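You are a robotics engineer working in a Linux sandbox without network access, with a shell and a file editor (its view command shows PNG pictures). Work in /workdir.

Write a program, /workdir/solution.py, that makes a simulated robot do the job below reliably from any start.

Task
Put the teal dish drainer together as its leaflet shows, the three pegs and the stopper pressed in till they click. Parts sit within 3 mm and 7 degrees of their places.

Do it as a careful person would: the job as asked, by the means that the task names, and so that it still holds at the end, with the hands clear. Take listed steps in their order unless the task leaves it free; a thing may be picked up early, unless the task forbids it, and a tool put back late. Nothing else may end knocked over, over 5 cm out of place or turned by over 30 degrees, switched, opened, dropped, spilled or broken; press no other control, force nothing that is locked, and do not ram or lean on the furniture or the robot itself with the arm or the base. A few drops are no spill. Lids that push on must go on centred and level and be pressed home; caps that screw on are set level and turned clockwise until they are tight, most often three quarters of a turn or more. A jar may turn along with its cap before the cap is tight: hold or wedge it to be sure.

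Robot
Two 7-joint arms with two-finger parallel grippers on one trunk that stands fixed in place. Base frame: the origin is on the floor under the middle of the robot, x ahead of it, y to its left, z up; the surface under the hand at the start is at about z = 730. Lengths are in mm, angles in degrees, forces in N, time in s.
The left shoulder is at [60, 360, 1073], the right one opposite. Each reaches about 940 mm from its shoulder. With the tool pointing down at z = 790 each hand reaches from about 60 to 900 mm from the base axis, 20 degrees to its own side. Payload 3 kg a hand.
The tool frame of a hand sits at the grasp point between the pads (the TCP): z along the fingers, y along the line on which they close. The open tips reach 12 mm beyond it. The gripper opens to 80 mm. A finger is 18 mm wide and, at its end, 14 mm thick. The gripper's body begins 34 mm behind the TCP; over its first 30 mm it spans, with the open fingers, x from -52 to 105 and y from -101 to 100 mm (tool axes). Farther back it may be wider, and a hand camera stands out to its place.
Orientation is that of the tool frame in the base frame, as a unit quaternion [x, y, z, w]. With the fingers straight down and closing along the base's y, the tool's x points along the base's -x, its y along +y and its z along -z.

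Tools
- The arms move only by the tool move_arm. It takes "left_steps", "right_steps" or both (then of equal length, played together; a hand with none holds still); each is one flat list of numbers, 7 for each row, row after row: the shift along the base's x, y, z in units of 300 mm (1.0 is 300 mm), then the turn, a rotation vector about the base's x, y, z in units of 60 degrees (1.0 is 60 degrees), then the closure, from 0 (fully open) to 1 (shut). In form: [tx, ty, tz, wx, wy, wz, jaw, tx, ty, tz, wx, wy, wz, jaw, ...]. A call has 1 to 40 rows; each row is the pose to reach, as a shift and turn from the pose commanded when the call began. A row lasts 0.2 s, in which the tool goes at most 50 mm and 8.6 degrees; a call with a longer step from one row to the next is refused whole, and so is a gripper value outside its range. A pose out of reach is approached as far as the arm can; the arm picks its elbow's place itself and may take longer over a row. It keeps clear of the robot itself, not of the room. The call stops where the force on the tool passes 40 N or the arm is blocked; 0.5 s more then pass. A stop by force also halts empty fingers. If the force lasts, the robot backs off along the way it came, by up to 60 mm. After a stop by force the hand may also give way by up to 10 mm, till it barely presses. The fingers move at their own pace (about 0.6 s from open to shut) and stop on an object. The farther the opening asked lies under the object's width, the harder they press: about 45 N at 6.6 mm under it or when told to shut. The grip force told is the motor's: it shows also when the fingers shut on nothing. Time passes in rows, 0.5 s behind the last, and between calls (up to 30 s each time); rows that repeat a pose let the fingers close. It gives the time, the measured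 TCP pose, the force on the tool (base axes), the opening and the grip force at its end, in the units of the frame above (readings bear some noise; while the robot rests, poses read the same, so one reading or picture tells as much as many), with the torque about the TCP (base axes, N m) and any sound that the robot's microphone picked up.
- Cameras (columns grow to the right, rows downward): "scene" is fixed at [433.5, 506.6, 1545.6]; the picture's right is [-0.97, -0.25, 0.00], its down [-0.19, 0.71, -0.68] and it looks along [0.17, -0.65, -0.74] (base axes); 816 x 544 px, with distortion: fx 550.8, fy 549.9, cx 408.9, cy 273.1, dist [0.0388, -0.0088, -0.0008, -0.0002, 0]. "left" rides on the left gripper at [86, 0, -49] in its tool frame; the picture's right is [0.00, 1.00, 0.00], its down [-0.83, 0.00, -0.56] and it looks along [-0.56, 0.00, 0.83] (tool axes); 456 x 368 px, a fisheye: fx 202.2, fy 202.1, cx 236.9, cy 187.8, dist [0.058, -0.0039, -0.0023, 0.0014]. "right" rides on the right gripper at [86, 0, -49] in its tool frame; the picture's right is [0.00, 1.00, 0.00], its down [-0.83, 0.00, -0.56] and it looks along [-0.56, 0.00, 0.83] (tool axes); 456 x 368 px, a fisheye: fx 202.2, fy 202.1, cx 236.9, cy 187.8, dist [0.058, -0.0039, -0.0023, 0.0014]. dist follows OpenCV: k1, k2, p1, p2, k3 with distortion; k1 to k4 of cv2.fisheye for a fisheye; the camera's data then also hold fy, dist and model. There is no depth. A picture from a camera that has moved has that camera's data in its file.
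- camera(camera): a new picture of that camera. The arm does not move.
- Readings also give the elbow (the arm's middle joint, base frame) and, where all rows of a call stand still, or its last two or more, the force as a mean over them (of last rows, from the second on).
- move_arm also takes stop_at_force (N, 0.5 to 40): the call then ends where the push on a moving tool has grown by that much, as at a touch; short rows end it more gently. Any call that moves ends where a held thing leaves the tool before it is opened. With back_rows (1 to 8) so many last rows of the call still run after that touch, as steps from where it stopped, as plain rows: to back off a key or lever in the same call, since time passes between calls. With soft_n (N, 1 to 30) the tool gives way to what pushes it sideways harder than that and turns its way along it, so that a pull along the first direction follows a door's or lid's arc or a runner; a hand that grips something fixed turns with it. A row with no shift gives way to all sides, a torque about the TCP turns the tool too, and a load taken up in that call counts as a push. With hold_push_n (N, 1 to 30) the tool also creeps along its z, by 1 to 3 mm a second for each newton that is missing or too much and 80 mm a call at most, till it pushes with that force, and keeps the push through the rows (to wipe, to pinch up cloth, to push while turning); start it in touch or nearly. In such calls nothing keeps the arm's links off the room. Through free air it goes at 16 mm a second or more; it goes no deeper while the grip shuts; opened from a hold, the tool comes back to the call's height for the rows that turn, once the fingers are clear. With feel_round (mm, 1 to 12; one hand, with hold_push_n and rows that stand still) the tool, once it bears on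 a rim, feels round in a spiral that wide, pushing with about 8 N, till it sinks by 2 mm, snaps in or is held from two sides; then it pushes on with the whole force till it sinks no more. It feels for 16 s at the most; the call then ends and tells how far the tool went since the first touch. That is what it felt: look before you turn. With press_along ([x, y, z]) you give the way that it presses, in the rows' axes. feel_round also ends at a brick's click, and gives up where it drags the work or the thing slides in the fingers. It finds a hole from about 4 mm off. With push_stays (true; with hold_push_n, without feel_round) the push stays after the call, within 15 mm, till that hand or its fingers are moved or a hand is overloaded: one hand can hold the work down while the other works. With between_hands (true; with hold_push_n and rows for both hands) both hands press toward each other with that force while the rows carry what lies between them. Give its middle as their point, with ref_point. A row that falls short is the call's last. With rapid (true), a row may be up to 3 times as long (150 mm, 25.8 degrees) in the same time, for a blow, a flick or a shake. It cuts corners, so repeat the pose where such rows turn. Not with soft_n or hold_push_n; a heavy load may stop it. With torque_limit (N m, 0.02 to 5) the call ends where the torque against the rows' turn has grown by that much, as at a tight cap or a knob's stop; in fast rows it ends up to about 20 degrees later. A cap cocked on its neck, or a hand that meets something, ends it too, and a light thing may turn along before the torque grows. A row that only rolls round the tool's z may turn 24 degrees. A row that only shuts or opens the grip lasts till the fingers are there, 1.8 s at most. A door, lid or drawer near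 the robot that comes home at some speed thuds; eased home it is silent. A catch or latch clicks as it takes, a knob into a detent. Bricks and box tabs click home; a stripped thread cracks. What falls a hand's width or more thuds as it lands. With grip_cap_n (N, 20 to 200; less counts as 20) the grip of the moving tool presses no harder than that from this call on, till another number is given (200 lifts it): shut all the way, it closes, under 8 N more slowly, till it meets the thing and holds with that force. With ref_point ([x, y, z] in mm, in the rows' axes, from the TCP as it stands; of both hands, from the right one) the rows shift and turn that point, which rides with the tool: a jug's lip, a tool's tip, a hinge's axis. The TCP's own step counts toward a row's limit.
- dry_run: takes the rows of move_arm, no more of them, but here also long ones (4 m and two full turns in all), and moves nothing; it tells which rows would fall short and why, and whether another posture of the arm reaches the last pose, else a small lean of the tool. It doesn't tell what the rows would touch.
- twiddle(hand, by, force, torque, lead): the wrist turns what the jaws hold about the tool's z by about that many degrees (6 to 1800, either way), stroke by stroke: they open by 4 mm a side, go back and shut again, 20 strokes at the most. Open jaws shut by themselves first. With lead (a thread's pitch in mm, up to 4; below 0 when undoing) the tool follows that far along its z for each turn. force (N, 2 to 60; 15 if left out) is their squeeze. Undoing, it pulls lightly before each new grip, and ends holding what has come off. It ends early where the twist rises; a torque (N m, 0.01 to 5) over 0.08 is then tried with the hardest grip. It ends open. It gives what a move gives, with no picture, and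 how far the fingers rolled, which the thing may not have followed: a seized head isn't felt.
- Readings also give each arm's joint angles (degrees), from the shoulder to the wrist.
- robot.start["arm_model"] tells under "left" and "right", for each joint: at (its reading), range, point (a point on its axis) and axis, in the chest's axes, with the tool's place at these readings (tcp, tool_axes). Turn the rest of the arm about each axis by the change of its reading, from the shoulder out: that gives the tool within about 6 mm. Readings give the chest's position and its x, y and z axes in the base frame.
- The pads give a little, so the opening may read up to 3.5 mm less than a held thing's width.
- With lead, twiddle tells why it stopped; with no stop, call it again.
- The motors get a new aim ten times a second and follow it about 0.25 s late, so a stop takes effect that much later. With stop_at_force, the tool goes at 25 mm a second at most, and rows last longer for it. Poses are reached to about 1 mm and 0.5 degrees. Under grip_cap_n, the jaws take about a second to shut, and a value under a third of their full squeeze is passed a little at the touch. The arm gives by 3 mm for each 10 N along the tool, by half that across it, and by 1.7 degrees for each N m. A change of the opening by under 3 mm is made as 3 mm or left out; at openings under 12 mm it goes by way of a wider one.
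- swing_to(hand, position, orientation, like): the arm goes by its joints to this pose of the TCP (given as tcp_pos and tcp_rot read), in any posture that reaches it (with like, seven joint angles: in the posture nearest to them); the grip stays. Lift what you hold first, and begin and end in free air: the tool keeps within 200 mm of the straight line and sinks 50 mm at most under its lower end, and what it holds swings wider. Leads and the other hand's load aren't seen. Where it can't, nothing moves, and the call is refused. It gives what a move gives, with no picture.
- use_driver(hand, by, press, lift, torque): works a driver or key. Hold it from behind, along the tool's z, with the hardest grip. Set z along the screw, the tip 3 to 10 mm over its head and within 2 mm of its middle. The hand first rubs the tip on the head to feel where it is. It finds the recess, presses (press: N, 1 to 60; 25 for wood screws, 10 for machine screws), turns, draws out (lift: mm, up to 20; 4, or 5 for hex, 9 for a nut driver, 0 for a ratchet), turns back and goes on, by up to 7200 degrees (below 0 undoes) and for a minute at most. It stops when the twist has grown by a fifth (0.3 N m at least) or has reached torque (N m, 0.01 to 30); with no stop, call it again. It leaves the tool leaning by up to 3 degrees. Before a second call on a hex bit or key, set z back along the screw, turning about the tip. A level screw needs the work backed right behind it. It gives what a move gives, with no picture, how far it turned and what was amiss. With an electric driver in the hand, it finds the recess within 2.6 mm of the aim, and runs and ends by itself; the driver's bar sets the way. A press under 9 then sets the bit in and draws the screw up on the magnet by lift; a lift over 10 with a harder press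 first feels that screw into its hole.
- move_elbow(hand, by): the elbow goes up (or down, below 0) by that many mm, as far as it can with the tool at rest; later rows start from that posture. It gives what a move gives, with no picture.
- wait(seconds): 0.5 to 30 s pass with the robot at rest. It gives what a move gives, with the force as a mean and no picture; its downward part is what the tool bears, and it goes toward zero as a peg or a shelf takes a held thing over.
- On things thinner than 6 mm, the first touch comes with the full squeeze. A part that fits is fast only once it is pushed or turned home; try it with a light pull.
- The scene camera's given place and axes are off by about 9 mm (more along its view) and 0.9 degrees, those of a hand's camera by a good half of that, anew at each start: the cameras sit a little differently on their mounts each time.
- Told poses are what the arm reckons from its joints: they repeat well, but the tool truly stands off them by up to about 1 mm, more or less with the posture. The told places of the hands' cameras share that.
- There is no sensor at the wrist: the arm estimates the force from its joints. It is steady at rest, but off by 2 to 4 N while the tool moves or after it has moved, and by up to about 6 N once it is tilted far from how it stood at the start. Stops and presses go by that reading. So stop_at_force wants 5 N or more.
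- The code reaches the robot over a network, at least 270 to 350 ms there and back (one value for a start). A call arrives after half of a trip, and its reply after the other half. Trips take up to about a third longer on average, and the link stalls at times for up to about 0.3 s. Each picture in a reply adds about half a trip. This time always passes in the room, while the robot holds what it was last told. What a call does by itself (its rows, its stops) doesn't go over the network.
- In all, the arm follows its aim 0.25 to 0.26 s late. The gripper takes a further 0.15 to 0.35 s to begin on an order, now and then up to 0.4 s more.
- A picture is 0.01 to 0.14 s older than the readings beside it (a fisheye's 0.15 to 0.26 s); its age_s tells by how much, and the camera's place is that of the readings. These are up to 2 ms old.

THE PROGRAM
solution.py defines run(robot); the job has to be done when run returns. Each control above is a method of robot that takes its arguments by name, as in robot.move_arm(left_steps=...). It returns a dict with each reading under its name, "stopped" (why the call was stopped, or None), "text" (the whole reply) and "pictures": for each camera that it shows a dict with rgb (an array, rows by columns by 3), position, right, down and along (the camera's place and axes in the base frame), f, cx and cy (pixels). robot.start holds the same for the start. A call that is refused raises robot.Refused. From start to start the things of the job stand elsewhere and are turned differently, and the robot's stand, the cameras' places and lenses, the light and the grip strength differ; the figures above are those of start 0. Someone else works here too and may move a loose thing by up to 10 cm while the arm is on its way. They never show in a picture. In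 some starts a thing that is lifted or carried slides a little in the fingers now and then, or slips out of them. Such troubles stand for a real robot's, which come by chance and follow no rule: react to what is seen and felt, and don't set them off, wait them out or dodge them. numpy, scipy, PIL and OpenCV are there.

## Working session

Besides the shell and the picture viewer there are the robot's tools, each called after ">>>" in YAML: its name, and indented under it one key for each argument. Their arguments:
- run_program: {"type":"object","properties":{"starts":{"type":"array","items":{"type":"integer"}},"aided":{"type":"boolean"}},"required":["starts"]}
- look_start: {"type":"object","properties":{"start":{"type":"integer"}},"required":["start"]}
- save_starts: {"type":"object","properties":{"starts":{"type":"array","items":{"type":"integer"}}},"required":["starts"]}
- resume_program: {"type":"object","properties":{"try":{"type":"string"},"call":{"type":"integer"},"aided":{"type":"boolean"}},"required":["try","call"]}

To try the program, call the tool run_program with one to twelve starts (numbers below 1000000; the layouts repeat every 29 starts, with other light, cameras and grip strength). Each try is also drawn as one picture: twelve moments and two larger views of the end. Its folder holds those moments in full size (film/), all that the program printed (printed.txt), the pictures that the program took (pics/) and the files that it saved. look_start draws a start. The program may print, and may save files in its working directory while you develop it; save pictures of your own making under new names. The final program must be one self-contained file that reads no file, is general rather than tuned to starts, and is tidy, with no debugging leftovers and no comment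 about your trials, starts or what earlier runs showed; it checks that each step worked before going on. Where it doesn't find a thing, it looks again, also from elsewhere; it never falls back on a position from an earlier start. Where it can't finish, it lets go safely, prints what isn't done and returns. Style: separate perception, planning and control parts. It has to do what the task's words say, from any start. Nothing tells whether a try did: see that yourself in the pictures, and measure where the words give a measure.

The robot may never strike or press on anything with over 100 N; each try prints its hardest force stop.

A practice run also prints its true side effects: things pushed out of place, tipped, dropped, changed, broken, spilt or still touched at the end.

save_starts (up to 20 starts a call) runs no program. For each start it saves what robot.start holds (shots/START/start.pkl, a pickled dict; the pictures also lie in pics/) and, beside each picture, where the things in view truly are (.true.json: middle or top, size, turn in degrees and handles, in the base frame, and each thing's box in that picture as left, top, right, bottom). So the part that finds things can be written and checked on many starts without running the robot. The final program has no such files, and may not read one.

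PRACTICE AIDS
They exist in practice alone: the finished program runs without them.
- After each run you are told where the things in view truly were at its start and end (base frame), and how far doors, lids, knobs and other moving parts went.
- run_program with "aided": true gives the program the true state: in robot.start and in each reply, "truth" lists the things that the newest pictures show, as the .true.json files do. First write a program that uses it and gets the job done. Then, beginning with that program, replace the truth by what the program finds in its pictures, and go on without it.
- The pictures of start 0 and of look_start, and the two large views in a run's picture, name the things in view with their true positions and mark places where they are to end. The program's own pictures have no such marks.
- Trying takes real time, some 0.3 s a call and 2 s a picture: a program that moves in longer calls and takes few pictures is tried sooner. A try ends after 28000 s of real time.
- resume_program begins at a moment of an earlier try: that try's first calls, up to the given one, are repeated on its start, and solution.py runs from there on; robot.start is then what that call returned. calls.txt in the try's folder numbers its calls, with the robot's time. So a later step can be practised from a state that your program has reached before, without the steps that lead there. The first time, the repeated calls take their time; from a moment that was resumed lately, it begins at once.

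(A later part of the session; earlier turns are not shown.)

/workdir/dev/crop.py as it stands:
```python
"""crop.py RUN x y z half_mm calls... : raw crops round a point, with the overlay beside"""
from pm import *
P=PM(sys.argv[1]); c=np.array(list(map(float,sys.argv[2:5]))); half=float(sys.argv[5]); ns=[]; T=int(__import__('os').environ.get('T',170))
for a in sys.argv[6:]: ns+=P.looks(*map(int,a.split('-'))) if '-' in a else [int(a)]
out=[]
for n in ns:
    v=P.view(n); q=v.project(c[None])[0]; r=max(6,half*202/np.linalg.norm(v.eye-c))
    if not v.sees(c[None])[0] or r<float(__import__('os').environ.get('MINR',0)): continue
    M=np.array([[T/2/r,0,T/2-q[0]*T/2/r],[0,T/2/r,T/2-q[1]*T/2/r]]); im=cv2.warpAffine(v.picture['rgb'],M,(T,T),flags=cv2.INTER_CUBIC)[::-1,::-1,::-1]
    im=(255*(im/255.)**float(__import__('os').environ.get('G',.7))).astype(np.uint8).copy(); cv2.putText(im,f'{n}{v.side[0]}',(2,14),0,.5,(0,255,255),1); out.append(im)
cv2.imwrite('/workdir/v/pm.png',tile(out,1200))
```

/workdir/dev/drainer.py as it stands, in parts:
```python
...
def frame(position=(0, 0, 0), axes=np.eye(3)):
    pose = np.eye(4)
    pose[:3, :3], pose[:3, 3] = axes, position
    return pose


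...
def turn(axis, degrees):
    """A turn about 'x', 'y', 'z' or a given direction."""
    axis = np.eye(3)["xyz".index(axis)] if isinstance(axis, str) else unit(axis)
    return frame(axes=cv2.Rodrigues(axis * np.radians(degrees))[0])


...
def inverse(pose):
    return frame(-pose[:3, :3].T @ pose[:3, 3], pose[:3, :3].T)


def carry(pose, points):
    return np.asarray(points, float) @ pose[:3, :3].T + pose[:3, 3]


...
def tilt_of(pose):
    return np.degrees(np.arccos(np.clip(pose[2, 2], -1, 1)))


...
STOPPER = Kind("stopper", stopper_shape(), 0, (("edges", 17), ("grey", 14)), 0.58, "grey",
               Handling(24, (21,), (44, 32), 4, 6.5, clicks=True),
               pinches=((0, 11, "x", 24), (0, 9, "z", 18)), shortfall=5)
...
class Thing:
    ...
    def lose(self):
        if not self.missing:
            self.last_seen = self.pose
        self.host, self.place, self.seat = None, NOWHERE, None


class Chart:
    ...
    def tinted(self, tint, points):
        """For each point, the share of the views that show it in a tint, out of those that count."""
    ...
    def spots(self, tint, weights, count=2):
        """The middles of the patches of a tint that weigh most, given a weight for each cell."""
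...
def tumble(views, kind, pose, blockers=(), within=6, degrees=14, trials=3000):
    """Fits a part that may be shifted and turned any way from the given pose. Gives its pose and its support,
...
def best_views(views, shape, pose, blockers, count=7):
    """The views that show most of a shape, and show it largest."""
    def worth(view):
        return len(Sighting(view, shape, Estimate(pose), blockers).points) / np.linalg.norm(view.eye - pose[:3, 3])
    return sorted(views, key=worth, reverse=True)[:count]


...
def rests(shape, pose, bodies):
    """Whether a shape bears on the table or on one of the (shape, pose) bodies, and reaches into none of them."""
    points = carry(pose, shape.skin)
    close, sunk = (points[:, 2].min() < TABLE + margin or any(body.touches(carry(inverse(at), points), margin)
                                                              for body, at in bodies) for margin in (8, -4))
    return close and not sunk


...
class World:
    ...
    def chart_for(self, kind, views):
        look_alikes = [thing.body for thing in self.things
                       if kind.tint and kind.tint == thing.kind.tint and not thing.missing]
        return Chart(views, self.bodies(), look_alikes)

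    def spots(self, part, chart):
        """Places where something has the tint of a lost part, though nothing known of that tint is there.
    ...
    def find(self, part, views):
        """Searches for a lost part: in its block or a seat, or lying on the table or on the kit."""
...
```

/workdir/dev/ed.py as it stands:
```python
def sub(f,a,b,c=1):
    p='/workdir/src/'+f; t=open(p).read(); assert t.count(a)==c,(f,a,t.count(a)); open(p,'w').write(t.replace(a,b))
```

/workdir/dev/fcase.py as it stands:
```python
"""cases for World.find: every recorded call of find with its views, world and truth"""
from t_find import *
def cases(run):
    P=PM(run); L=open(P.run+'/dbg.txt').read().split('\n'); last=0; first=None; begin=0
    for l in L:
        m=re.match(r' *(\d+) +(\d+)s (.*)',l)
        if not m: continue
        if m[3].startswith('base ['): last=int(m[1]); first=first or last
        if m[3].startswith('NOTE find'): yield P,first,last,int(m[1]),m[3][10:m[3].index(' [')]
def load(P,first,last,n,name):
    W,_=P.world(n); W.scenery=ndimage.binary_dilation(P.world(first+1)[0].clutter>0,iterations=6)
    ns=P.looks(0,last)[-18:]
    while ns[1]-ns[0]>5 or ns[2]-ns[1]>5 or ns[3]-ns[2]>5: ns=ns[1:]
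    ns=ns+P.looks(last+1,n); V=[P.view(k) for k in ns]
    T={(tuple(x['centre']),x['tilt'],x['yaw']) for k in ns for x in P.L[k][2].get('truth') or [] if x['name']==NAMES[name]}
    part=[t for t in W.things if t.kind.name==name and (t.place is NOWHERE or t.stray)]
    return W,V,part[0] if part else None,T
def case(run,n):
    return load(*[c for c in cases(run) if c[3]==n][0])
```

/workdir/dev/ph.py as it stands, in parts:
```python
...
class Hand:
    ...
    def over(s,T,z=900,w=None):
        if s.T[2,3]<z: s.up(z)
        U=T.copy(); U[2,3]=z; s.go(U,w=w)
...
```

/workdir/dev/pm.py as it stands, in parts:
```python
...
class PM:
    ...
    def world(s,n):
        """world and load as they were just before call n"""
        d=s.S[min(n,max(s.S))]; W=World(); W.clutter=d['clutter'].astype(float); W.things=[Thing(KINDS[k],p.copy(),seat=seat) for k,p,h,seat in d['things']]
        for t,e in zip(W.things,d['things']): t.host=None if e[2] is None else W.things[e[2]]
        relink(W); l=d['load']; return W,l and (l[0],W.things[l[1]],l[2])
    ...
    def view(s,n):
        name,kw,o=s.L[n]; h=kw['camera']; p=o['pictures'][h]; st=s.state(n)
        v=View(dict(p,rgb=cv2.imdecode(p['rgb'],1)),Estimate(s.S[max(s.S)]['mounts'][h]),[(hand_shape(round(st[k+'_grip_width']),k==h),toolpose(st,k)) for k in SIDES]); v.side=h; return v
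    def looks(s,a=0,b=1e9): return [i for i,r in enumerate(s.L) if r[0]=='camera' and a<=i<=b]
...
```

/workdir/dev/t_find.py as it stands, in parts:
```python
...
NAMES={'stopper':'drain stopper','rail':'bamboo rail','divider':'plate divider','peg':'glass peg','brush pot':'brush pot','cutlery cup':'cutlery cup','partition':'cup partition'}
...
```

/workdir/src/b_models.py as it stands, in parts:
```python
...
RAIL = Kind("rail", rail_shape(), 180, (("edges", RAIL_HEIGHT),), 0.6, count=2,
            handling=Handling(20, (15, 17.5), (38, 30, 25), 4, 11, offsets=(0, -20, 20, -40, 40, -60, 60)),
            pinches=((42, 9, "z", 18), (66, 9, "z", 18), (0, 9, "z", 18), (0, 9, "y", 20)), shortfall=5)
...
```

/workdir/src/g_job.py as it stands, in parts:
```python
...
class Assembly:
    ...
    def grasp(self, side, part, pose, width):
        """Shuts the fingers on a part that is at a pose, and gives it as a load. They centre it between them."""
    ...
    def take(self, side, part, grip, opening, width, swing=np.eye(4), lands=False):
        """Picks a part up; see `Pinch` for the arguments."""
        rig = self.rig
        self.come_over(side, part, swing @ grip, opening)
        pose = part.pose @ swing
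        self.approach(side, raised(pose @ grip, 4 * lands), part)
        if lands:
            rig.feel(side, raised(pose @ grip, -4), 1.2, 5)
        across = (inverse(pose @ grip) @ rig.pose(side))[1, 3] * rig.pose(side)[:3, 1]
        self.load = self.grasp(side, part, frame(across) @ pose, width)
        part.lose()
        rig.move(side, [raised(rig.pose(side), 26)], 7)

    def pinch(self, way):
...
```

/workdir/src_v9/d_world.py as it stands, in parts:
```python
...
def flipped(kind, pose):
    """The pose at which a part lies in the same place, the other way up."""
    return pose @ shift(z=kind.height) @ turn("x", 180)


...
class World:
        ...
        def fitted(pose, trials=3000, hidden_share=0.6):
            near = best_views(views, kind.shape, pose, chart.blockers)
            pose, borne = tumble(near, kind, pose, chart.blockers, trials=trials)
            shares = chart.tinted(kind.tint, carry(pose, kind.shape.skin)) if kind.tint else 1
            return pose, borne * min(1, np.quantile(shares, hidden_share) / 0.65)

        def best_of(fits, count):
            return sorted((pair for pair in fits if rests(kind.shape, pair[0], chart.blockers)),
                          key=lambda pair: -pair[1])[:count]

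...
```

View /workdir/v/pm.png

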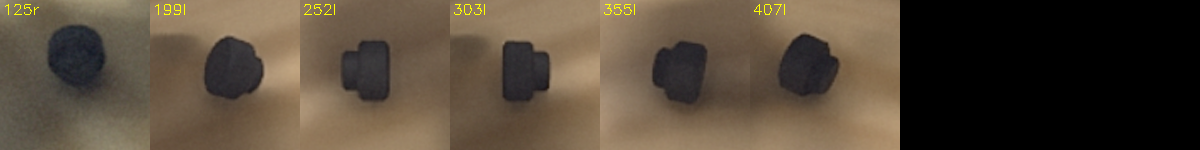

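```bash
cd /workdir && sed -n 255,527p src/d_world.py
```

```text
        pose = frame(corner + step * places[k], turns[k].as_matrix())
        if merits[k] > max(0.3, 0.8 * merits.max()) and all(abs(pose[:3, 2] @ kept[:3, 2]) < 0.9 for kept in poses):
            poses.append(pose)
    DEBUG.append(("embed", np.round([merits.max()], 2), frame(spot)))
    return [pose @ inverse(kind.middle) for pose in poses[:12]]


def flipped(kind, pose):
    """The pose at which a part lies in the same place, the other way up."""
    return pose @ shift(z=kind.height) @ turn("x", 180)


def rests(shape, pose, bodies):
    """Whether a shape bears on the table or on one of the (shape, pose) bodies, and reaches into none of them."""
    points = carry(pose, shape.skin)
    close, sunk = (points[:, 2].min() < TABLE + margin or any(body.touches(carry(inverse(at), points), margin)
                                                              for body, at in bodies) for margin in (8, -4))
    return close and not sunk


def vacant(pose, bodies):
    """Whether none of the (shape, pose) bodies takes up a place on the table."""
    return not any(gap(pose, at) < 18 or body.touches(carry(inverse(at) @ pose, [3 * UP]), 0) for body, at in bodies)


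def squared(kind, pose, slope):
    """A part's pose, turned about its middle so that those of its axes are level that slope by less than so much."""
    up = pose[2, :3]
    return pose @ kind.middle @ nudge([0, 0, 0, *np.cross(unit(up * (np.abs(up) > slope)), up)]) @ inverse(kind.middle)


def set_on(kind, pose, floor):
    return raised(pose, floor - carry(pose, kind.shape.corners)[:, 2].min())


def laid_flat(kind, pose):
    """A fitted pose without its small errors of tilt and height, if it lies flat on the table or in the base."""
    flat = squared(kind, pose, 0.07)
    laid = (set_on(kind, flat, floor) for floor in (TABLE, TABLE + FLOOR))
    return next((each for each in laid if gap(each, flat) < 3), pose)


def pinched(views, kind, tool, grip):
    """The pose of a part that was pinched with a grip and may have swivelled between the pads since. None if the
    views do not show it so, or rather the other way up."""
    fits = [(pose, borne - abs(swivel) / 400) for swivel in (0, -14, 14, -28, 28)
            for pose, borne in [tumble(views, kind, tool @ turn("y", swivel) @ inverse(grip), within=4, degrees=8)]]
    pose, borne = max(fits, key=lambda pair: pair[1])
    otherwise = tumble(views, kind, flipped(kind, pose), within=4, degrees=8)[1]
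    DEBUG.append(("NOTE meet", ([round(b, 2) for _, b in fits], round(otherwise, 2)), grip @ inverse(tool) @ pose))
    return pose if borne > max(SURE, otherwise - 0.08) else None


def sits(kind, place, seat):
    """Whether a part's place is close enough to a seat."""
    off = inverse(seat @ kind.middle) @ place @ kind.middle
    turned = abs(wrap(yaw_of(off), 180)) if kind.period else 0
    return np.hypot(*off[:2, 3]) < 2.6 and off[2, 3] < 4 and tilt_of(off) < 5 and turned < 5


def ribs_across(views, pose):
    """The cup's pose, turned by a quarter if need be so that its ribs stand on its x axis."""
    def borne(candidate):
        return support([Sighting(view, RIBS, Estimate(candidate), [(PLAIN_CUP, candidate)]) for view in views])
    return max((pose, pose @ turn("z", 90)), key=borne)


def calibrate(views, guess):
    """Fits the base and the cameras' mounts together. Gives the base's pose and its support in each view."""
    place = Estimate(guess, (30, 30, 0.5), (0.05, 0.05, 10))
    fit([Sighting(view, BASE_OUTLINE, place, hand_margin=8) for view in views], (20, 12, 8, 4), "teal")
    either_way = [Estimate(on_table(place.pose) @ turn("z", yaw), (5, 5, 0.2), (0.05, 0.05, 3)) for yaw in (0, 180)]
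    place = max(either_way, key=lambda way: support([Sighting(view, BASE.shape, way) for view in views]))
    for view in views:
        view.slack = Estimate(np.eye(4), 0.3, 0.05)
    sightings = [Sighting(view, BASE.shape, place) for view in views]
    fit(sightings, (4, 3, 2, 1.5, 1.5))
    for view in views:
        view.slack.fix()
        view.mount.fix()
    return on_table(place.pose), [support([sighting]) for sighting in sightings if len(sighting.points) > 150]


class World:
    """What the robot believes to stand on the table."""

    def __init__(self):
        self.things = []
        self.clutter = np.zeros((len(AREA_X), len(AREA_Y)))
        self.scenery = self.clutter > 0     # where there was clutter from the first

    def stock(self, base_pose):
        """Enters the base, and the things that the kit comes with, so far without places."""
        self.things.append(Thing(BASE, base_pose))
        for kind in LOOSE_KINDS:
            for _ in range(kind.count):
                thing = Thing(kind, NOWHERE)
                self.things += [thing] + [Thing(part, place, thing, (thing, place)) for part, place in kind.riders]

    def all(self, kind):
        return [thing for thing in self.things if thing.kind is kind]

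    def lost(self):
        return [thing for thing in self.things if thing.kind.handling and thing.place is NOWHERE]

    def riders(self, host):
        direct = [thing for thing in self.things if thing.host is host]
        return direct + [rider for thing in direct for rider in self.riders(thing)]

    def bodies(self, without=()):
        return [thing.body for thing in self.things if thing not in without and not thing.missing]

    def besides(self, host):
        return self.bodies([host] + self.riders(host))

    def whole(self, host, origin):
        """The shape of a thing with all that stands in it, in the frame `origin`."""
        shape = Shape()
        for thing in [host] + self.riders(host):
            shape.join(thing.kind.shape, inverse(origin) @ thing.pose)
        return shape

    def open_steps(self):
        """What is still to be built in, in the leaflet's order: the kind of part, its host and its seat."""
        steps = []
        for kind, host_kind, seats in STEPS:
            host = self.all(host_kind)[0]
            free = [seat for seat in seats if not any(part.seat is seat for part in self.all(kind))]
            if kind is DIVIDER:
                free.sort(key=lambda seat: -(host.pose @ seat)[1, 3])
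            steps += [(kind, host, seat) for seat in free]
        return steps

    # ---- From a survey of the whole table

    def update(self, views):
        """Finds out anew where everything is."""
        chart = Chart(views)
        for thing in [thing for thing in self.things if thing.host is None and thing.kind is not LEAFLET]:
            if not self.locate(thing, chart) and thing.kind.handling:
                thing.lose()
        if not self.all(LEAFLET):
            self.locate_leaflet(chart)
        for part in [thing for thing in self.things if thing.host and not thing.missing]:
            if not self.confirm(part, best_views(views, *part.body, self.bodies([part]))):
                for thing in self.riders(part) + [part]:
                    thing.lose()
        self.measure_clutter(views)

    def locate(self, thing, chart):
        """Searches for a thing that stands upright on the table. Tells whether it is there."""
        kind, others = thing.kind, self.besides(thing)
        if not kind.cues:
            return False
        shape = self.whole(thing, thing.place)
        cues = [cue for cue in kind.cues if cue[0] == "edges" or cue[1] < shape.corners[:, 2].max()]
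        guesses = chart.guesses(shape, cues, (0, 360 if self.riders(thing) else kind.period), 5)
        if kind is BASE:
            guesses = [guesses[0], guesses[0] @ turn("z", 180)]
        found = [settle(chart.views, shape, guess, others, 5, kind.period == 0) for guess in guesses]
        if not thing.missing:
            pose, borne = settle(chart.views, shape, on_table(thing.place), others, 5, kind.period == 0)
            found.append((pose, borne + 0.03))
        pose, borne = max(((pose, borne * vacant(pose, others)) for pose, borne in found), key=lambda pair: pair[1])
        DEBUG.append((kind.name, [round(b, 2) for _, b in found], pose))
        if borne > kind.sure:
            thing.place = ribs_across(chart.views, pose) if kind is CUP else pose
        return borne > kind.sure

    def locate_leaflet(self, chart):
        """Finds the leaflet by the strip along its foot. If it isn't found, it counts as clutter."""
        guesses = chart.guesses(leaflet_foot_shape(), LEAFLET.cues, (-125, -55), 3)
        found = [settle(chart.views, LEAFLET.shape, guess, self.bodies(), 8) for guess in guesses]
        pose, borne = max(found, key=lambda pair: pair[1])
        DEBUG.append(("leaflet", [round(b, 2) for _, b in found], pose))
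        if borne > LEAFLET.sure:
            self.things.append(Thing(LEAFLET, pose))

    def confirm(self, part, views):
        """Tells whether a part stands in its host as it is believed to."""
        place = Estimate(part.place, 1.5, (1.5, 1.5, 2 if part.kind.period else 0))
        others = self.bodies([part])
        borne = fit([Sighting(view, part.kind.shape, place, others, part.host.pose) for view in views])
        DEBUG.append(("placed", f"{borne:.2f} {part.kind.name[:3]}", inverse(part.place) @ place.pose))
        return borne > SURE and sits(part.kind, place.pose, part.place)

    def chart_for(self, kind, views):
        look_alikes = [thing.body for thing in self.things
                       if kind.tint and kind.tint == thing.kind.tint and not thing.missing]
        return Chart(views, self.bodies(), look_alikes)

    def spots(self, part, chart):
        """Places where something has the tint of a lost part, though nothing known of that tint is there.
        The base, whose shadows may pass for grey, is searched apart from the table."""
        barred = self.scenery | footprints([thing.body for thing in self.all(LEAFLET)], 20)
        weights = ~barred & (AREA_X < 920)[:, None] & (np.abs(AREA_Y) < 470)
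        if part.last_seen is not None:
            distances = np.hypot(AREA_X[:, None] - part.last_seen[0, 3], AREA_Y - part.last_seen[1, 3])
            weights = weights / (1 + (distances / 120) ** 2)
        in_base = footprints([self.all(BASE)[0].body], 0)
        regions = (~in_base, in_base) if part.kind.tint else ()
        return [spot for region in regions for spot in chart.spots(part.kind.tint, weights * region)]

    def find(self, part, views):
        """Searches for a lost part: in its block or a seat, or lying on the table or on the kit."""
        kind, chart = part.kind, self.chart_for(part.kind, views)

        def fitted(pose, trials=3000, hidden_share=0.6):
            near = best_views(views, kind.shape, pose, chart.blockers)
            pose, borne = tumble(near, kind, pose, chart.blockers, trials=trials)
            shares = chart.tinted(kind.tint, carry(pose, kind.shape.skin)) if kind.tint else 1
            return pose, borne * min(1, np.quantile(shares, hidden_share) / 0.65)

        def best_of(fits, count):
            return sorted((pair for pair in fits if rests(kind.shape, pair[0], chart.blockers)),
                          key=lambda pair: -pair[1])[:count]

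        places = [host.pose @ raised(seat, by) for other, host, seat in self.open_steps() if other is kind
                  for by in (0, min(kind.handling.entry, 10))]
        places += [block.pose @ place for block, place in filter(None, [part.home])]
        found = [(pose, borne + 0.03) for place in places for pose, borne in [fitted(place, hidden_share=0.9)]
                 if gap(pose, place) < 7]
        guesses = ([] if kind.tint else lying(chart, kind)) + ([] if part.last_seen is None else [part.last_seen])
        for spot in self.spots(part, chart):
            poses = embed(chart, kind, spot) + [level(*spot[:2], TABLE + FLOOR / 2)]
            guesses += poses + [flipped(kind, pose) for pose in poses]
        rough = best_of((fitted(guess, 200) for guess in guesses), 4)
        fine = [fitted(pose) for pose, _ in rough] + [fitted(flipped(kind, pose)) for pose, _ in rough[:2]]
        found += [(laid_flat(kind, pose), borne) for pose, borne in best_of(rough + fine, 1)]
        pose, borne = max(found, key=lambda pair: pair[1], default=(None, 0))
        DEBUG.append(("cands", [(pose[:3, 3].round(), round(tilt_of(pose)), round(borne, 2)) for pose, borne in found+rough+fine], np.eye(4)))
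        DEBUG.append(("NOTE find " + kind.name, [round(float(b), 2) for _, b in found], pose if found else np.eye(4)))
        if borne > kind.sure - 0.1:
            part.place = ribs_across(views, pose) if kind is CUP else pose
            self.measure_clutter(views)

    def measure_clutter(self, views):
        """How high things may stand that are no part of the kit: up to where some view sees past them."""
        unknown = ~footprints(self.bodies(), 14)
        chart, standing = Chart(views, self.bodies()), unknown
        self.clutter[:] = 0
        for height, top in itertools.pairwise((3, 14, 28, 44, 62, 85, 115, 150, 270)):
            filled = ndimage.binary_opening(chart.layer("foreign", height) > 0.5)
            standing = ndimage.binary_dilation(standing, iterations=2) & filled & unknown
            self.clutter[standing] = top
        if not self.scenery.any() and not self.lost():
            self.scenery = ndimage.binary_dilation(self.clutter > 0, iterations=6)

    # ---- From a close look

    def track(self, thing, views, blockers=(), within=6, moves=(np.eye(4),)):
        """Corrects the pose of a free-standing thing, which may have made one of some level moves, from new views.
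        Tells whether it is there."""
        ground, round_thing = on_table(thing.place), thing.kind.period == 0 and abs(thing.place[2, 2]) > 0.98
        shape, others = self.whole(thing, ground), self.besides(thing) + list(blockers)
        found = [settle(views, shape, move @ ground, others, within, round_thing) for move in moves]
        pose, borne = max(found, key=lambda pair: pair[1])
        DEBUG.append(("track " + thing.kind.name, round(borne, 2), inverse(moves[-1] @ ground) @ pose))
        there = borne > SURE - 0.08 * thing.stray
        if there:
            thing.place = pose @ inverse(ground) @ thing.place
        return there

    def moved(self, view):
        """A thing that should be in plain sight in a view but isn't; None if there is none."""
        for thing in self.things:
            if thing.host is None and not thing.missing and thing.kind is not LEAFLET:
                place = Estimate(thing.place, (2, 2, 0), (0, 0, 1))
                sighting = Sighting(view, self.whole(thing, thing.place), place, self.besides(thing))
                if len(sighting.points) > 60 and fit([sighting], (2, 1.5)) < 0.33:
                    return thing
        return None
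```

```bash
cd /workdir && export OMP_NUM_THREADS=1 && cat dev/t_all.py; grep -n "class Thing" -A52 src/d_world.py; grep -n "^def tumble" -A22 src/*.py; grep -n "^SURE" src/*.py; echo; grep -h "track stopper" runs/0{22,23,24,25,27,28,29,30,34,35,36}_*/dbg.txt | awk '{print $5}' | sort -n | tr '\n' ' '
```

```text
"""World.find on every recorded case: [runs...]"""
from fcase import *
import glob,os
runs=[os.path.basename(r) for p in sys.argv[2:] for r in sorted(glob.glob(f'/workdir/runs/{p}*'))]
kinds=sys.argv[1].split(',')
for run in runs:
    if not os.path.exists(f'/workdir/runs/{run}/snap.pkl'): continue
    seen=set()
    for c in cases(run):
        if kinds!=['all'] and c[4] not in kinds: continue
        W,V,t,T=load(*c)
        key=(c[4],frozenset(T))
        if t is None or key in seen: continue
        seen.add(key); drainer.DEBUG=D=[]; t.lose(); t0=time.time(); W.find(t,V)
        mid=carry(t.pose,(0,0,t.kind.height/2)); tr=min(T,key=lambda e:np.linalg.norm(mid-e[0]),default=None)
        b=[e[1] for e in D if e[0].startswith('NOTE find')][0]
        print(run[:3],run[-3:],c[3],c[4][:4],len(V),'MISSING' if t.missing else f'{mid.round()} {tilt_of(t.pose):.0f}','true',tr and (tr[0],tr[1]),b,f'{time.time()-t0:.0f}s',flush=True)
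13:class Thing:
14-    """A thing in the room. One that stands in another, its host, has its place in the host's frame."""
15-    kind: Kind
16-    place: np.ndarray
17-    host: "Thing" = None
18-    home: tuple = None          # the block that it came in, and its place there
19-    seat: np.ndarray = None     # its seat in its host, once it is built in
20-    clicked: bool = False
21-    last_seen: np.ndarray = None
22-
23-    @property
24-    def pose(self):
25-        return self.host.pose @ self.place if self.host else self.place
26-
27-    @property
28-    def root(self):
29-        """The free-standing thing that it stands in, or itself."""
30-        return self.host.root if self.host else self
31-
32-    @property
33-    def body(self):
34-        return self.kind.shape, self.pose
35-
36-    @property
37-    def top(self):
38-        return carry(self.pose, self.kind.shape.corners)[:, 2].max()
39-
40-    @property
41-    def missing(self):
42-        return self.root.place is NOWHERE
43-
44-    @property
45-    def stray(self):
46-        """Whether it is a part that stands neither in something nor as it should on the table."""
47-        at_rest = self.home is None and gap(self.place, on_table(self.place)) < 2 and tilt_of(self.place) < 5
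48-        return self.host is None and not self.missing and not at_rest
49-
50-    def lose(self):
51-        if not self.missing:
52-            self.last_seen = self.pose
53-        self.host, self.place, self.seat = None, NOWHERE, None
54-
55-
56-class Chart:
57-    """Several views laid over each other on level planes. What truly lies in a plane coincides there.
58-    A view doesn't count where a blocker stands before a point, or where a look-alike stands before or behind it."""
59-
60-    def __init__(self, views, blockers=(), look_alikes=()):
61-        self.views, self.blockers, self.look_alikes, self.layers = views, blockers, look_alikes, {}
62-
63-    def shows(self, view, points, hand_margin):
64-        seen = view.sees(points, self.blockers, hand_margin)
65-        seen[seen] = ~hidden(view.eye, 3 * points[seen] - 2 * view.eye, self.look_alikes, 2)
src/d_world.py:185:def tumble(views, kind, pose, blockers=(), within=6, degrees=14, trials=3000):
src/d_world.py-186-    """Fits a part that may be shifted and turned any way from the given pose. Gives its pose and its support,
src/d_world.py-187-    with more weight on what tells which way up it is: its top and bottom, or the stopper's rims."""
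src/d_world.py-188-    shape, turns = kind.shape.at(inverse(kind.middle)), degrees * np.array([1, 1, kind.period > 0])
src/d_world.py-189-    shape.silhouette_only = kind is STOPPER
src/d_world.py-190-    place = Estimate(pose @ kind.middle, 3 * within, 3 * turns)
src/d_world.py-191-    sightings = [Sighting(view, shape, place, blockers, hand_margin=0.7) for view in views]
src/d_world.py-192-    scatter = np.random.default_rng(0).normal(0, 0.5, (trials, 6)) * np.append([within] * 3, np.radians(turns))
src/d_world.py-193-    for share in (1, 0.4):
src/d_world.py-194-        search(sightings, np.vstack([np.zeros(6), share * scatter]))
src/d_world.py-195-    borne = fit(sightings, (3, 2, 1.5, 1.5))
src/d_world.py-196-    pose = place.pose @ inverse(kind.middle)
src/d_world.py-197-    if kind is STOPPER:
src/d_world.py-198-        return pose, borne + rim_support(views, pose, blockers)
src/d_world.py-199-    shape.samples = shape.samples[np.abs(shape.samples[:, 2]) > 0.3 * kind.height]
src/d_world.py-200-    for sighting in sightings:
src/d_world.py-201-        sighting.select()
src/d_world.py-202-    return pose, (borne + support(sightings)) / 2
src/d_world.py-203-
src/d_world.py-204-
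src/d_world.py-205-def best_views(views, shape, pose, blockers, count=7):
src/d_world.py-206-    """The views that show most of a shape, and show it largest."""
src/d_world.py-207-    def worth(view):
src/d_world.py:8:SURE = 0.42

0.01 0.02 0.11 0.12 0.32 0.42 0.43 0.51 0.52 0.54 0.59 0.6 0.61 0.64 0.64 0.64 0.65 0.67 0.67 0.67 0.67 0.68 0.69 0.69 0.69 0.7 0.7 0.7 0.7 0.7 0.71 0.71 0.71 0.71 0.71 0.71 0.72 0.72 0.72 0.73 0.73 0.73 0.73 0.73 0.74 0.74 0.74 0.74 0.74 0.74 0.75 0.75 0.75 0.75 0.75 0.75 0.75 0.76 0.76 0.76 0.76 0.76 0.76 0.76 0.77 0.77 0.77 0.77 0.77 0.77 0.78 0.78 0.79 0.79 0.79 0.79 0.79 0.79 0.79 0.79 0.79 0.8 0.8 0.8 0.8 0.8 0.8 0.8 0.8 0.8 0.81 0.81 0.81 0.81 0.81 0.81 0.81 0.81 0.82 0.82 0.82 0.82 0.82 0.82 0.82 0.82 0.82 0.82 0.83 0.83 0.83 0.83 0.83 0.84 
```

```bash
cd /workdir && export OMP_NUM_THREADS=1 && cat dev/fcase.py; grep -n "^def rim_support" -A14 src/*.py; sed -n 232,259p src/d_world.py; grep -H "track stopper" runs/0{22,23,24,25,27,28,29,30,34,35,36}_*/dbg.txt | awk '$6<0.62{print $1,$2,$6}' | tr '\n' ' '; (time ./py dev/t_all.py stopper 024 027 028 030 034 036 037) 2>&1 | cut -c1-200
```

```text
< truncated: earlier output is in /tmp/bash_jobs.1000/3e0e124a2cee/stdout >
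]
    while ns[1]-ns[0]>5 or ns[2]-ns[1]>5 or ns[3]-ns[2]>5: ns=ns[1:]
    ns=ns+P.looks(last+1,n); V=[P.view(k) for k in ns]
    T={(tuple(x['centre']),x['tilt'],x['yaw']) for k in ns for x in P.L[k][2].get('truth') or [] if x['name']==NAMES[name]}
    part=[t for t in W.things if t.kind.name==name and (t.place is NOWHERE or t.stray)]
    return W,V,part[0] if part else None,T
def case(run,n):
    return load(*[c for c in cases(run) if c[3]==n][0])
src/d_world.py:173:def rim_support(views, pose, blockers):
src/d_world.py-174-    """What the stopper's rims add to its support. Against its own dark body they show only in some lights."""
src/d_world.py-175-    sightings = [Sighting(view, STOPPER_RIMS, Estimate(pose), blockers, hand_margin=0.7) for view in views]
src/d_world.py-176-    outer = 1
src/d_world.py-177-    for sighting in sightings:
src/d_world.py-178-        eye = carry(inverse(pose), sighting.view.eye)
src/d_world.py-179-        inner = STOPPER_RIMS.stops(eye, 3 * (sighting.points - eye), -1.2)
src/d_world.py-180-        sighting.points, sighting.tangents = sighting.points[inner], sighting.tangents[inner]
src/d_world.py-181-        outer += (~inner).sum()
src/d_world.py-182-    return (support(sightings) - 0.2) * sum(len(sighting.points) for sighting in sightings) / outer
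src/d_world.py-183-
src/d_world.py-184-
src/d_world.py-185-def tumble(views, kind, pose, blockers=(), within=6, degrees=14, trials=3000):
src/d_world.py-186-    """Fits a part that may be shifted and turned any way from the given pose. Gives its pose and its support,
src/d_world.py-187-    with more weight on what tells which way up it is: its top and bottom, or the stopper's rims."""
    """Poses near a spot, turned any way, at which a part lies most wholly within what all views show in its tint."""
    random = np.random.default_rng(0)
    skin = random.permutation(carry(inverse(kind.middle), kind.shape.skin))[:100]
    step = np.linalg.norm(skin, axis=1).max() / 20
    cells, corner = grid(*[np.arange(64)] * 3), spot - 32 * step
    near = Chart(best_views(chart.views, kind.shape, frame(spot), chart.blockers, 8), chart.blockers, chart.look_alikes)
    volume = np.concatenate([near.tinted(kind.tint, points) ** 2 * (points[:, 2] > TABLE)
                             for points in np.split(corner + step * cells, 8)])

    def merit(places, turns):
        at = places[:, None] + skin @ turns.as_matrix().transpose(0, 2, 1) / step
        return ndimage.map_coordinates(volume.reshape(64, 64, 64), at.transpose(2, 0, 1), order=1).mean(1)

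    places = random.choice(cells, 20000, p=(volume ** 3 + 1e-9) / (volume ** 3 + 1e-9).sum()).astype(float)
    turns = Rotation.random(len(places), random)
    best = np.argsort(-merit(places, turns))[:150]
    for spread in np.geomspace(2, 0.3, 6):
        places = np.repeat(places[best], 30, axis=0) + random.normal(0, spread, (4500, 3))
        turns = Rotation.from_rotvec(random.normal(0, spread / 14, (4500, 3))) * turns[np.repeat(best, 30)]
        merits = merit(places, turns)
        best = merits.reshape(150, 30).argmax(1) + 30 * np.arange(150)
    poses = []
    for k in sorted(best, key=lambda k: -merits[k]):
        pose = frame(corner + step * places[k], turns[k].as_matrix())
        if merits[k] > max(0.3, 0.8 * merits.max()) and all(abs(pose[:3, 2] @ kept[:3, 2]) < 0.9 for kept in poses):
            poses.append(pose)
    DEBUG.append(("embed", np.round([merits.max()], 2), frame(spot)))
    return [pose @ inverse(kind.middle) for pose in poses[:12]]
runs/023_start121/dbg.txt: 107 0.32 runs/023_start121/dbg.txt: 196 0.42 runs/023_start125/dbg.txt: 46 0.11 runs/024_start154/dbg.txt: 49 0.01 runs/027_start236/dbg.txt: 169 0.51 runs/027_start236/dbg.txt: 268 0.43 runs/027_start236/dbg.txt: 386 0.59 runs/027_start236/dbg.txt: 660 0.61 runs/028_start305/dbg.txt: 281 0.6 runs/028_start305/dbg.txt: 491 0.52 runs/028_start307/dbg.txt: 104 0.12 runs/034_start305/dbg.txt: 355 0.54 runs/035_start328/dbg.txt: 46 0.02 
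Still running in the background as job /tmp/bash_jobs.1000/3e0e124a2cee (pid 13588).
```

```bash
cd /workdir; tail -n 30 /tmp/bash_jobs.1000/3e0e124a2cee/stdout | cut -c1-200 | grep -v "^ " | tail -22; cat dev/fcase.py; ps aux --sort=-%cpu | head -4 | cut -c1-150
```

```text
src/d_world.py-187-    with more weight on what tells which way up it is: its top and bottom, or the stopper's rims."""


runs/023_start121/dbg.txt: 107 0.32 runs/023_start121/dbg.txt: 196 0.42 runs/023_start125/dbg.txt: 46 0.11 runs/024_start154/dbg.txt: 49 0.01 runs/027_start236/dbg.txt: 169 0.51 runs/027_start236/dbg.
"""cases for World.find: every recorded call of find with its views, world and truth"""
from t_find import *
def cases(run):
    P=PM(run); L=open(P.run+'/dbg.txt').read().split('\n'); last=0; first=None; begin=0
    for l in L:
        m=re.match(r' *(\d+) +(\d+)s (.*)',l)
        if not m: continue
        if m[3].startswith('base ['): last=int(m[1]); first=first or last
        if m[3].startswith('NOTE find'): yield P,first,last,int(m[1]),m[3][10:m[3].index(' [')]
def load(P,first,last,n,name):
    W,_=P.world(n); W.scenery=ndimage.binary_dilation(P.world(first+1)[0].clutter>0,iterations=6)
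    ns=P.looks(0,last)[-18:]
    while ns[1]-ns[0]>5 or ns[2]-ns[1]>5 or ns[3]-ns[2]>5: ns=ns[1:]
    ns=ns+P.looks(last+1,n); V=[P.view(k) for k in ns]
    T={(tuple(x['centre']),x['tilt'],x['yaw']) for k in ns for x in P.L[k][2].get('truth') or [] if x['name']==NAMES[name]}
    part=[t for t in W.things if t.kind.name==name and (t.place is NOWHERE or t.stray)]
    return W,V,part[0] if part else None,T
def case(run,n):
    return load(*[c for c in cases(run) if c[3]==n][0])
USER       PID %CPU %MEM    VSZ   RSS TTY      STAT START   TIME COMMAND
root     11790  0.6  0.0      0     0 ?        I    02:38   1:16 [kdamond.0]
```

```bash
cd /workdir && export OMP_NUM_THREADS=1 && cat > /tmp/t2.py <<'EOF'
from fcase import *
W,V,t,T=case('037_start327',532); print(T); t.lose()
chart=W.chart_for(STOPPER,V); c=np.array(list(T)[0][0],float)
near=best_views(V,STOPPER.shape,frame(c),chart.blockers); t0=time.time()
for tip,yaw in [(0,0),(180,0)]+[(90,y) for y in range(0,360,30)]:
    g=frame(c+[2,-1,0])@turn('z',yaw)@turn('x',tip)@inverse(STOPPER.middle)
    p,b=tumble(near,STOPPER,g,chart.blockers,trials=200)
    print(tip,yaw,carry(p,(0,0,9)).round(),p[:3,2].round(2),round(b,2),rests(STOPPER.shape,p,chart.blockers),np.quantile(chart.tinted('grey',carry(p,STOPPER.shape.skin)),.6).round(2))
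print(time.time()-t0, W.spots(t,chart))
EOF
timeout 200 ./py /tmp/t2.py 2>&1 | cut -c1-200; tail -n 45 /tmp/bash_jobs.1000/3e0e124a2cee/stdout | grep "^0[23]"
```

```text
{((564.0, -166.0, 751.0), 87, 165.0)}
0 0 [ 565. -164.  748.] [-0.3  0.1  0.9] 0.59 True 0.35
180 0 [ 564. -163.  753.] [-0.4 -0.2 -0.9] 0.6 True 0.47
90 0 [ 563. -161.  751.] [ 0.3 -0.9 -0.2] 0.53 True 0.43
90 30 [ 563. -161.  752.] [ 0.4 -0.9 -0.2] 0.54 True 0.42
90 60 [ 562. -163.  750.] [ 0.8 -0.6 -0.2] 0.59 True 0.4
90 90 [ 561. -164.  751.] [ 1.  -0.  -0.2] 0.55 True 0.42
90 120 [ 561. -165.  751.] [ 0.8  0.6 -0.1] 0.56 True 0.46
90 150 [ 563. -165.  751.] [0.2 1.  0. ] 0.85 True 0.49
90 180 [ 563. -165.  751.] [0.2 1.  0. ] 0.85 True 0.49
90 210 [ 565. -167.  751.] [-0.3  0.9 -0.1] 0.46 True 0.45
90 240 [ 566. -164.  751.] [-0.9  0.1 -0.3] 0.57 True 0.46
90 270 [ 565. -163.  751.] [-1.  -0.2 -0.2] 0.62 True 0.45
90 300 [ 566. -163.  751.] [-0.9 -0.3 -0.1] 0.58 True 0.43
90 330 [ 565. -162.  752.] [-0.5 -0.7 -0.5] 0.49 True 0.44
2.7511088848114014 [array([360.7, 454.6, 756. ]), array([632.5, 205.2, 760. ]), array([ 563. , -164.3,  754.3])]
```

```bash
cd /workdir && export OMP_NUM_THREADS=1 && cat > /tmp/e3.py <<'EOF'
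from ed import sub
sub('d_world.py','''def rests(shape, pose, bodies):''','''def rolled(kind, pose):
    """The poses at which a stubby round part has its middle in the same place: either way up, or on its side."""
    middle = frame((pose @ kind.middle)[:3, 3])
    return [middle @ turn("z", yaw) @ turn("x", tip) @ inverse(kind.middle)
            for yaw, tip in [(0, 0), (0, 180), *itertools.product(range(0, 360, 30), [90])]]


def rests(shape, pose, bodies):''')
sub('d_world.py','''        rough = best_of((fitted(guess, 200) for guess in guesses), 4)
''','''        rough = best_of((fitted(guess, 200) for guess in guesses), 4)
        for pose, _ in best_of(found + rough, 1) if kind is STOPPER else ():
            rough = best_of(rough + [fitted(guess, 200) for guess in rolled(kind, pose)], 4)
''')
sub('d_world.py','''        """Searches for a thing that stands upright on the table. Tells whether it is there."""''',
'''        """Searches for a thing that stands upright on the table. Tells whether it surely does. A part that has
        been lost before may have fallen over and look much the same, so more is asked of it."""''')
sub('d_world.py','''        return borne > kind.sure

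    def locate_leaflet''','''        return borne > kind.sure + 0.13 * (thing.last_seen is not None)

    def locate_leaflet''')
sub('g_job.py','''        self.load = self.grasp(side, part, frame(across) @ pose, width)
        part.lose()
''','''        part.lose()
        self.load = self.grasp(side, part, frame(across) @ pose, width)
''')
EOF
./py /tmp/e3.py && python3 build.py; cat /tmp/bash_jobs.1000/3e0e124a2cee/rc; tail -n 60 /tmp/bash_jobs.1000/3e0e124a2cee/stdout | grep "^0[23]"; grep -hE "^ *[0-9]+ +[0-9]+s (rail|stopper|brush pot|cutlery cup) \[" runs/036_start3{29,34}/dbg.txt | cut -c1-120 | grep -E "rail" | head -14
```

```text
  44    92s rail [0.66, 0.77, 0.58, 0.51, 0.61] [825.1  27.1 730. ] [  0.  -0. 110.]
  44    92s rail [0.66, 0.29, 0.41, 0.51, 0.34] [878.1 244.5 730. ] [-0.  -0.  48.4]
 150   375s rail [0.77, 0.44, 0.55, 0.59, 0.47] [746.3  84.4 730. ] [  0.   -0.  108.5]
 150   375s rail [0.85, 0.65, 0.25, 0.41, 0.22, 0.68] [878.2 244.8 730. ] [ 0.  -0.  48.6]
  40    86s rail [0.78, 0.76, 0.61, 0.64, 0.61] [771.6 147.4 730. ] [ -0.    0.  103.3]
  40    86s rail [0.4, 0.77, 0.41, 0.4, 0.61] [846.8 234.6 730. ] [-0.   0.  91.1]
 128   315s rail [0.79, 0.42, 0.64, 0.6, 0.29] [770.7 147.3 730. ] [ 0.   0.  99.1]
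 128   315s rail [0.88, 0.76, 0.36, 0.35, 0.61, 0.79] [847.1 234.7 730. ] [-0.   0.  91.1]cat: /tmp/bash_jobs.1000/3e0e124a2cee/rc: No such file or directory
```

```bash
cd /workdir && kill -- -$(cat /tmp/bash_jobs.1000/3e0e124a2cee/pid); export OMP_NUM_THREADS=1 && cat > /tmp/t3.py <<'EOF'
from fcase import *
def go(W,V,t,T,tag):
    drainer.DEBUG=D=[]; t.lose(); t0=time.time(); W.find(t,V)
    mid=carry(t.pose,(0,0,t.kind.height/2)); tr=min(T,key=lambda e:np.linalg.norm(mid-e[0]),default=None)
    b=[e[1] for e in D if e[0].startswith('NOTE find')][0]
    print(tag,t.kind.name,len(V),'MISSING' if t.missing else f'{mid.round()} {tilt_of(t.pose):.0f} stray {t.stray}','true',tr,b,f'{time.time()-t0:.0f}s',flush=True)
if sys.argv[1]=='a':
    for run,n in (('037_start327',98),('037_start327',532),('037_start327',642),('036_start327',148),('034_start305',None),('028_start304',None)):
        for c in list(cases(run)):
            if n in (None,c[3]) and c[4]=='stopper':
                W,V,t,T=load(*c)
                if t: go(W,V,t,T,(run,c[3]))
                if n is None: break
else:
    for run,n,name,k in (('036_start329',150,'rail',0),('036_start334',128,'rail',0),('035_start328',89,'stopper',0),('035_start327',409,'brush pot',0),('037_start327',195,'stopper',0),('037_start327',247,'stopper',0),('036_start335',425,'cutlery cup',0)):
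        P=PM(run); W,_=P.world(n+2); ns=P.looks(0,n)[-18:]
        while ns[1]-ns[0]>5 or ns[2]-ns[1]>5 or ns[3]-ns[2]>5: ns=ns[1:]
        V=[P.view(k) for k in ns]; T={(tuple(x['centre']),x['tilt'],x['yaw']) for k in ns for x in P.L[k][2].get('truth') or [] if x['name']==NAMES[name]}
        go(W,V,[t for t in W.things if t.kind.name==name][k],T,(run,n))
EOF
(timeout 280 ./py /tmp/t3.py a > /tmp/a.txt 2>&1 &) ; timeout 280 ./py /tmp/t3.py b 2>&1 | cut -c1-200; sleep 5; cat /tmp/a.txt | cut -c1-200
```

```text
('036_start329', 150) rail 17 [746.  84. 739.] 0 stray False true ((746.0, 83.0, 739.0), 180, -71.0) [0.22, 0.16, 0.15, 0.85] 21s
('036_start334', 128) rail 16 [770. 147. 739.] 180 stray True true ((771.0, 148.0, 739.0), 0, 99.0) [0.1, 0.1, 0.83] 19s
('035_start328', 89) stopper 18 [ 450. -172.  739.] 4 stray False true ((451.0, -171.0, 739.0), 0, -115.0) [0.79] 28s
('035_start327', 409) brush pot 17 MISSING true ((448.0, -430.0, 760.0), 0, 105.0) [0.06, 0.07, 0.39] 36s
('037_start327', 195) stopper 17 [445.   6. 741.] 60 stray True true ((446.0, 5.0, 741.0), 59, 139.0) [0.07, 0.12, 0.93] 30s
('037_start327', 247) stopper 17 [445.   7. 742.] 90 stray True true ((446.0, 7.0, 742.0), 90, 154.0) [0.1, 0.92] 28s
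('036_start335', 425) cutlery cup 18 [ 631. -238.  771.] 0 stray False true ((631.0, -237.0, 772.0), 0, 13.0) [0.08, 0.71] 51s
('037_start327', 98) stopper 32 [ 548. -184.  750.] 86 stray True true ((549.0, -184.0, 749.0), 90, 149.0) [0.56] 45s
('037_start327', 532) stopper 33 [ 564. -165.  750.] 90 stray True true ((564.0, -166.0, 751.0), 87, 165.0) [0.54, 0.6, 0.65] 49s
('037_start327', 642) stopper 32 [ 565. -166.  749.] 90 stray True true ((565.0, -167.0, 752.0), 90, 178.0) [0.62, 0.67, 0.73] 49s
('036_start327', 148) stopper 30 [ 548. -183.  749.] 90 stray True true ((549.0, -184.0, 749.0), 90, 149.0) [0.61] 50s
```

```bash
cd /workdir && export OMP_NUM_THREADS=1 && cat > /tmp/e4.py <<'EOF'
from ed import sub
sub('d_world.py','''        """Searches for a thing that stands upright on the table. Tells whether it surely does. A part that has
        been lost before may have fallen over and look much the same, so more is asked of it."""''',
'''        """Searches for a thing that stands upright on the table. Tells whether it surely does. The stopper and
        a rail look much the same on their sides, so more is asked of them once they may have fallen over."""''')
sub('d_world.py','''0.13 * (thing.last_seen is not None)''','''0.13 * (kind in (STOPPER, RAIL) and thing.last_seen is not None)''')
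sub('d_world.py','''        if borne > kind.sure - 0.1:
            part.place = ribs_across''','''        if borne > kind.sure - 0.1:
            if kind is RAIL and pose[2, 2] < 0:     # its holes go right through, so either side may be its top
                pose = flipped(kind, pose)
            part.place = ribs_across''')
EOF
./py /tmp/e4.py && python3 build.py && cat /tmp/a.txt | tail -2 | cut -c1-200; grep -n "def rail_shape" -A12 src/b_models.py; grep -n "def lying" -A16 src/d_world.py; rm -rf src_v10; cp -r src src_v10; cat dev/drops.txt
```

```text
('036_start327', 148) stopper 30 [ 548. -183.  749.] 90 stray True true ((549.0, -184.0, 749.0), 90, 149.0) [0.61] 50s
('034_start305', 160) stopper 34 [505.  -4. 747.] 180 stray True true ((504.0, -4.0, 746.0), 180, -63.0) [0.95] 49s
48:def rail_shape():
49-    shape = Shape(6).solid(box((-86, 86), (-10, 10), (0, RAIL_HEIGHT)))
50-    for x in RAIL_HOLES:
51-        shape.mark(ring(3.4, RAIL_HEIGHT, (x, 0)), spacing=1.8)
52-    return shape
53-
54-
55-def divider_shape():
56-    arc = [(52 * np.cos(a), 35 + 48 * np.sin(a)) for a in np.linspace(0, np.pi / 2, 13)]
57-    shape = Shape(4).solid(plate([(52, 15)] + arc, 6))
58-    for x in (-40, 40):
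59-        shape.solid(lathe([(2, 0), (3, 1.5), (3, 15)], (x, 0), 12))
60-    return shape
218:def lying(chart, kind):
219-    """Poses at which a bar, on any of its faces and at any height, matches the edges in a chart."""
220-    found = []
221-    for degrees, floor in itertools.product((0, 90), (0, FLOOR, 14, 20, 26)):
222-        rest = raised(resting(kind.shape, degrees), floor)
223-        shape = kind.shape.at(rest)
224-        for guess in chart.guesses(shape, [("edges", shape.corners[:, 2].max().round())], (0, 180), 3):
225-            views = best_views(chart.views, shape, guess, chart.blockers, 5)
226-            pose, borne = settle(views, shape, guess, chart.blockers, 5)
227-            found.append((pose @ rest, borne * rests(kind.shape, pose @ rest, chart.blockers)))
228-    return [pose for pose, _ in sorted(found, key=lambda pair: -pair[1])[:6]]
229-
230-
231-def embed(chart, kind, spot):
232-    """Poses near a spot, turned any way, at which a part lies most wholly within what all views show in its tint."""
233-    random = np.random.default_rng(0)
234-    skin = random.permutation(carry(inverse(kind.middle), kind.shape.skin))[:100]
{}
```

```bash
cd /workdir && export OMP_NUM_THREADS=1 && T=330 MINR=30 ./py dev/crop.py 036_start329 746 84 739 100 151-158 && cp v/pm.png v/a.png && T=330 MINR=30 ./py dev/crop.py 036_start329 878 244 739 100 176-182 && python3 - <<'EOF'
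import cv2,numpy as np
L=[cv2.imread(f'/workdir/v/{n}.png')[:330,:330] for n in('a','pm')]
cv2.imwrite('/workdir/v/pm.png',np.hstack(L))
EOF
```

```text
(no output)
```

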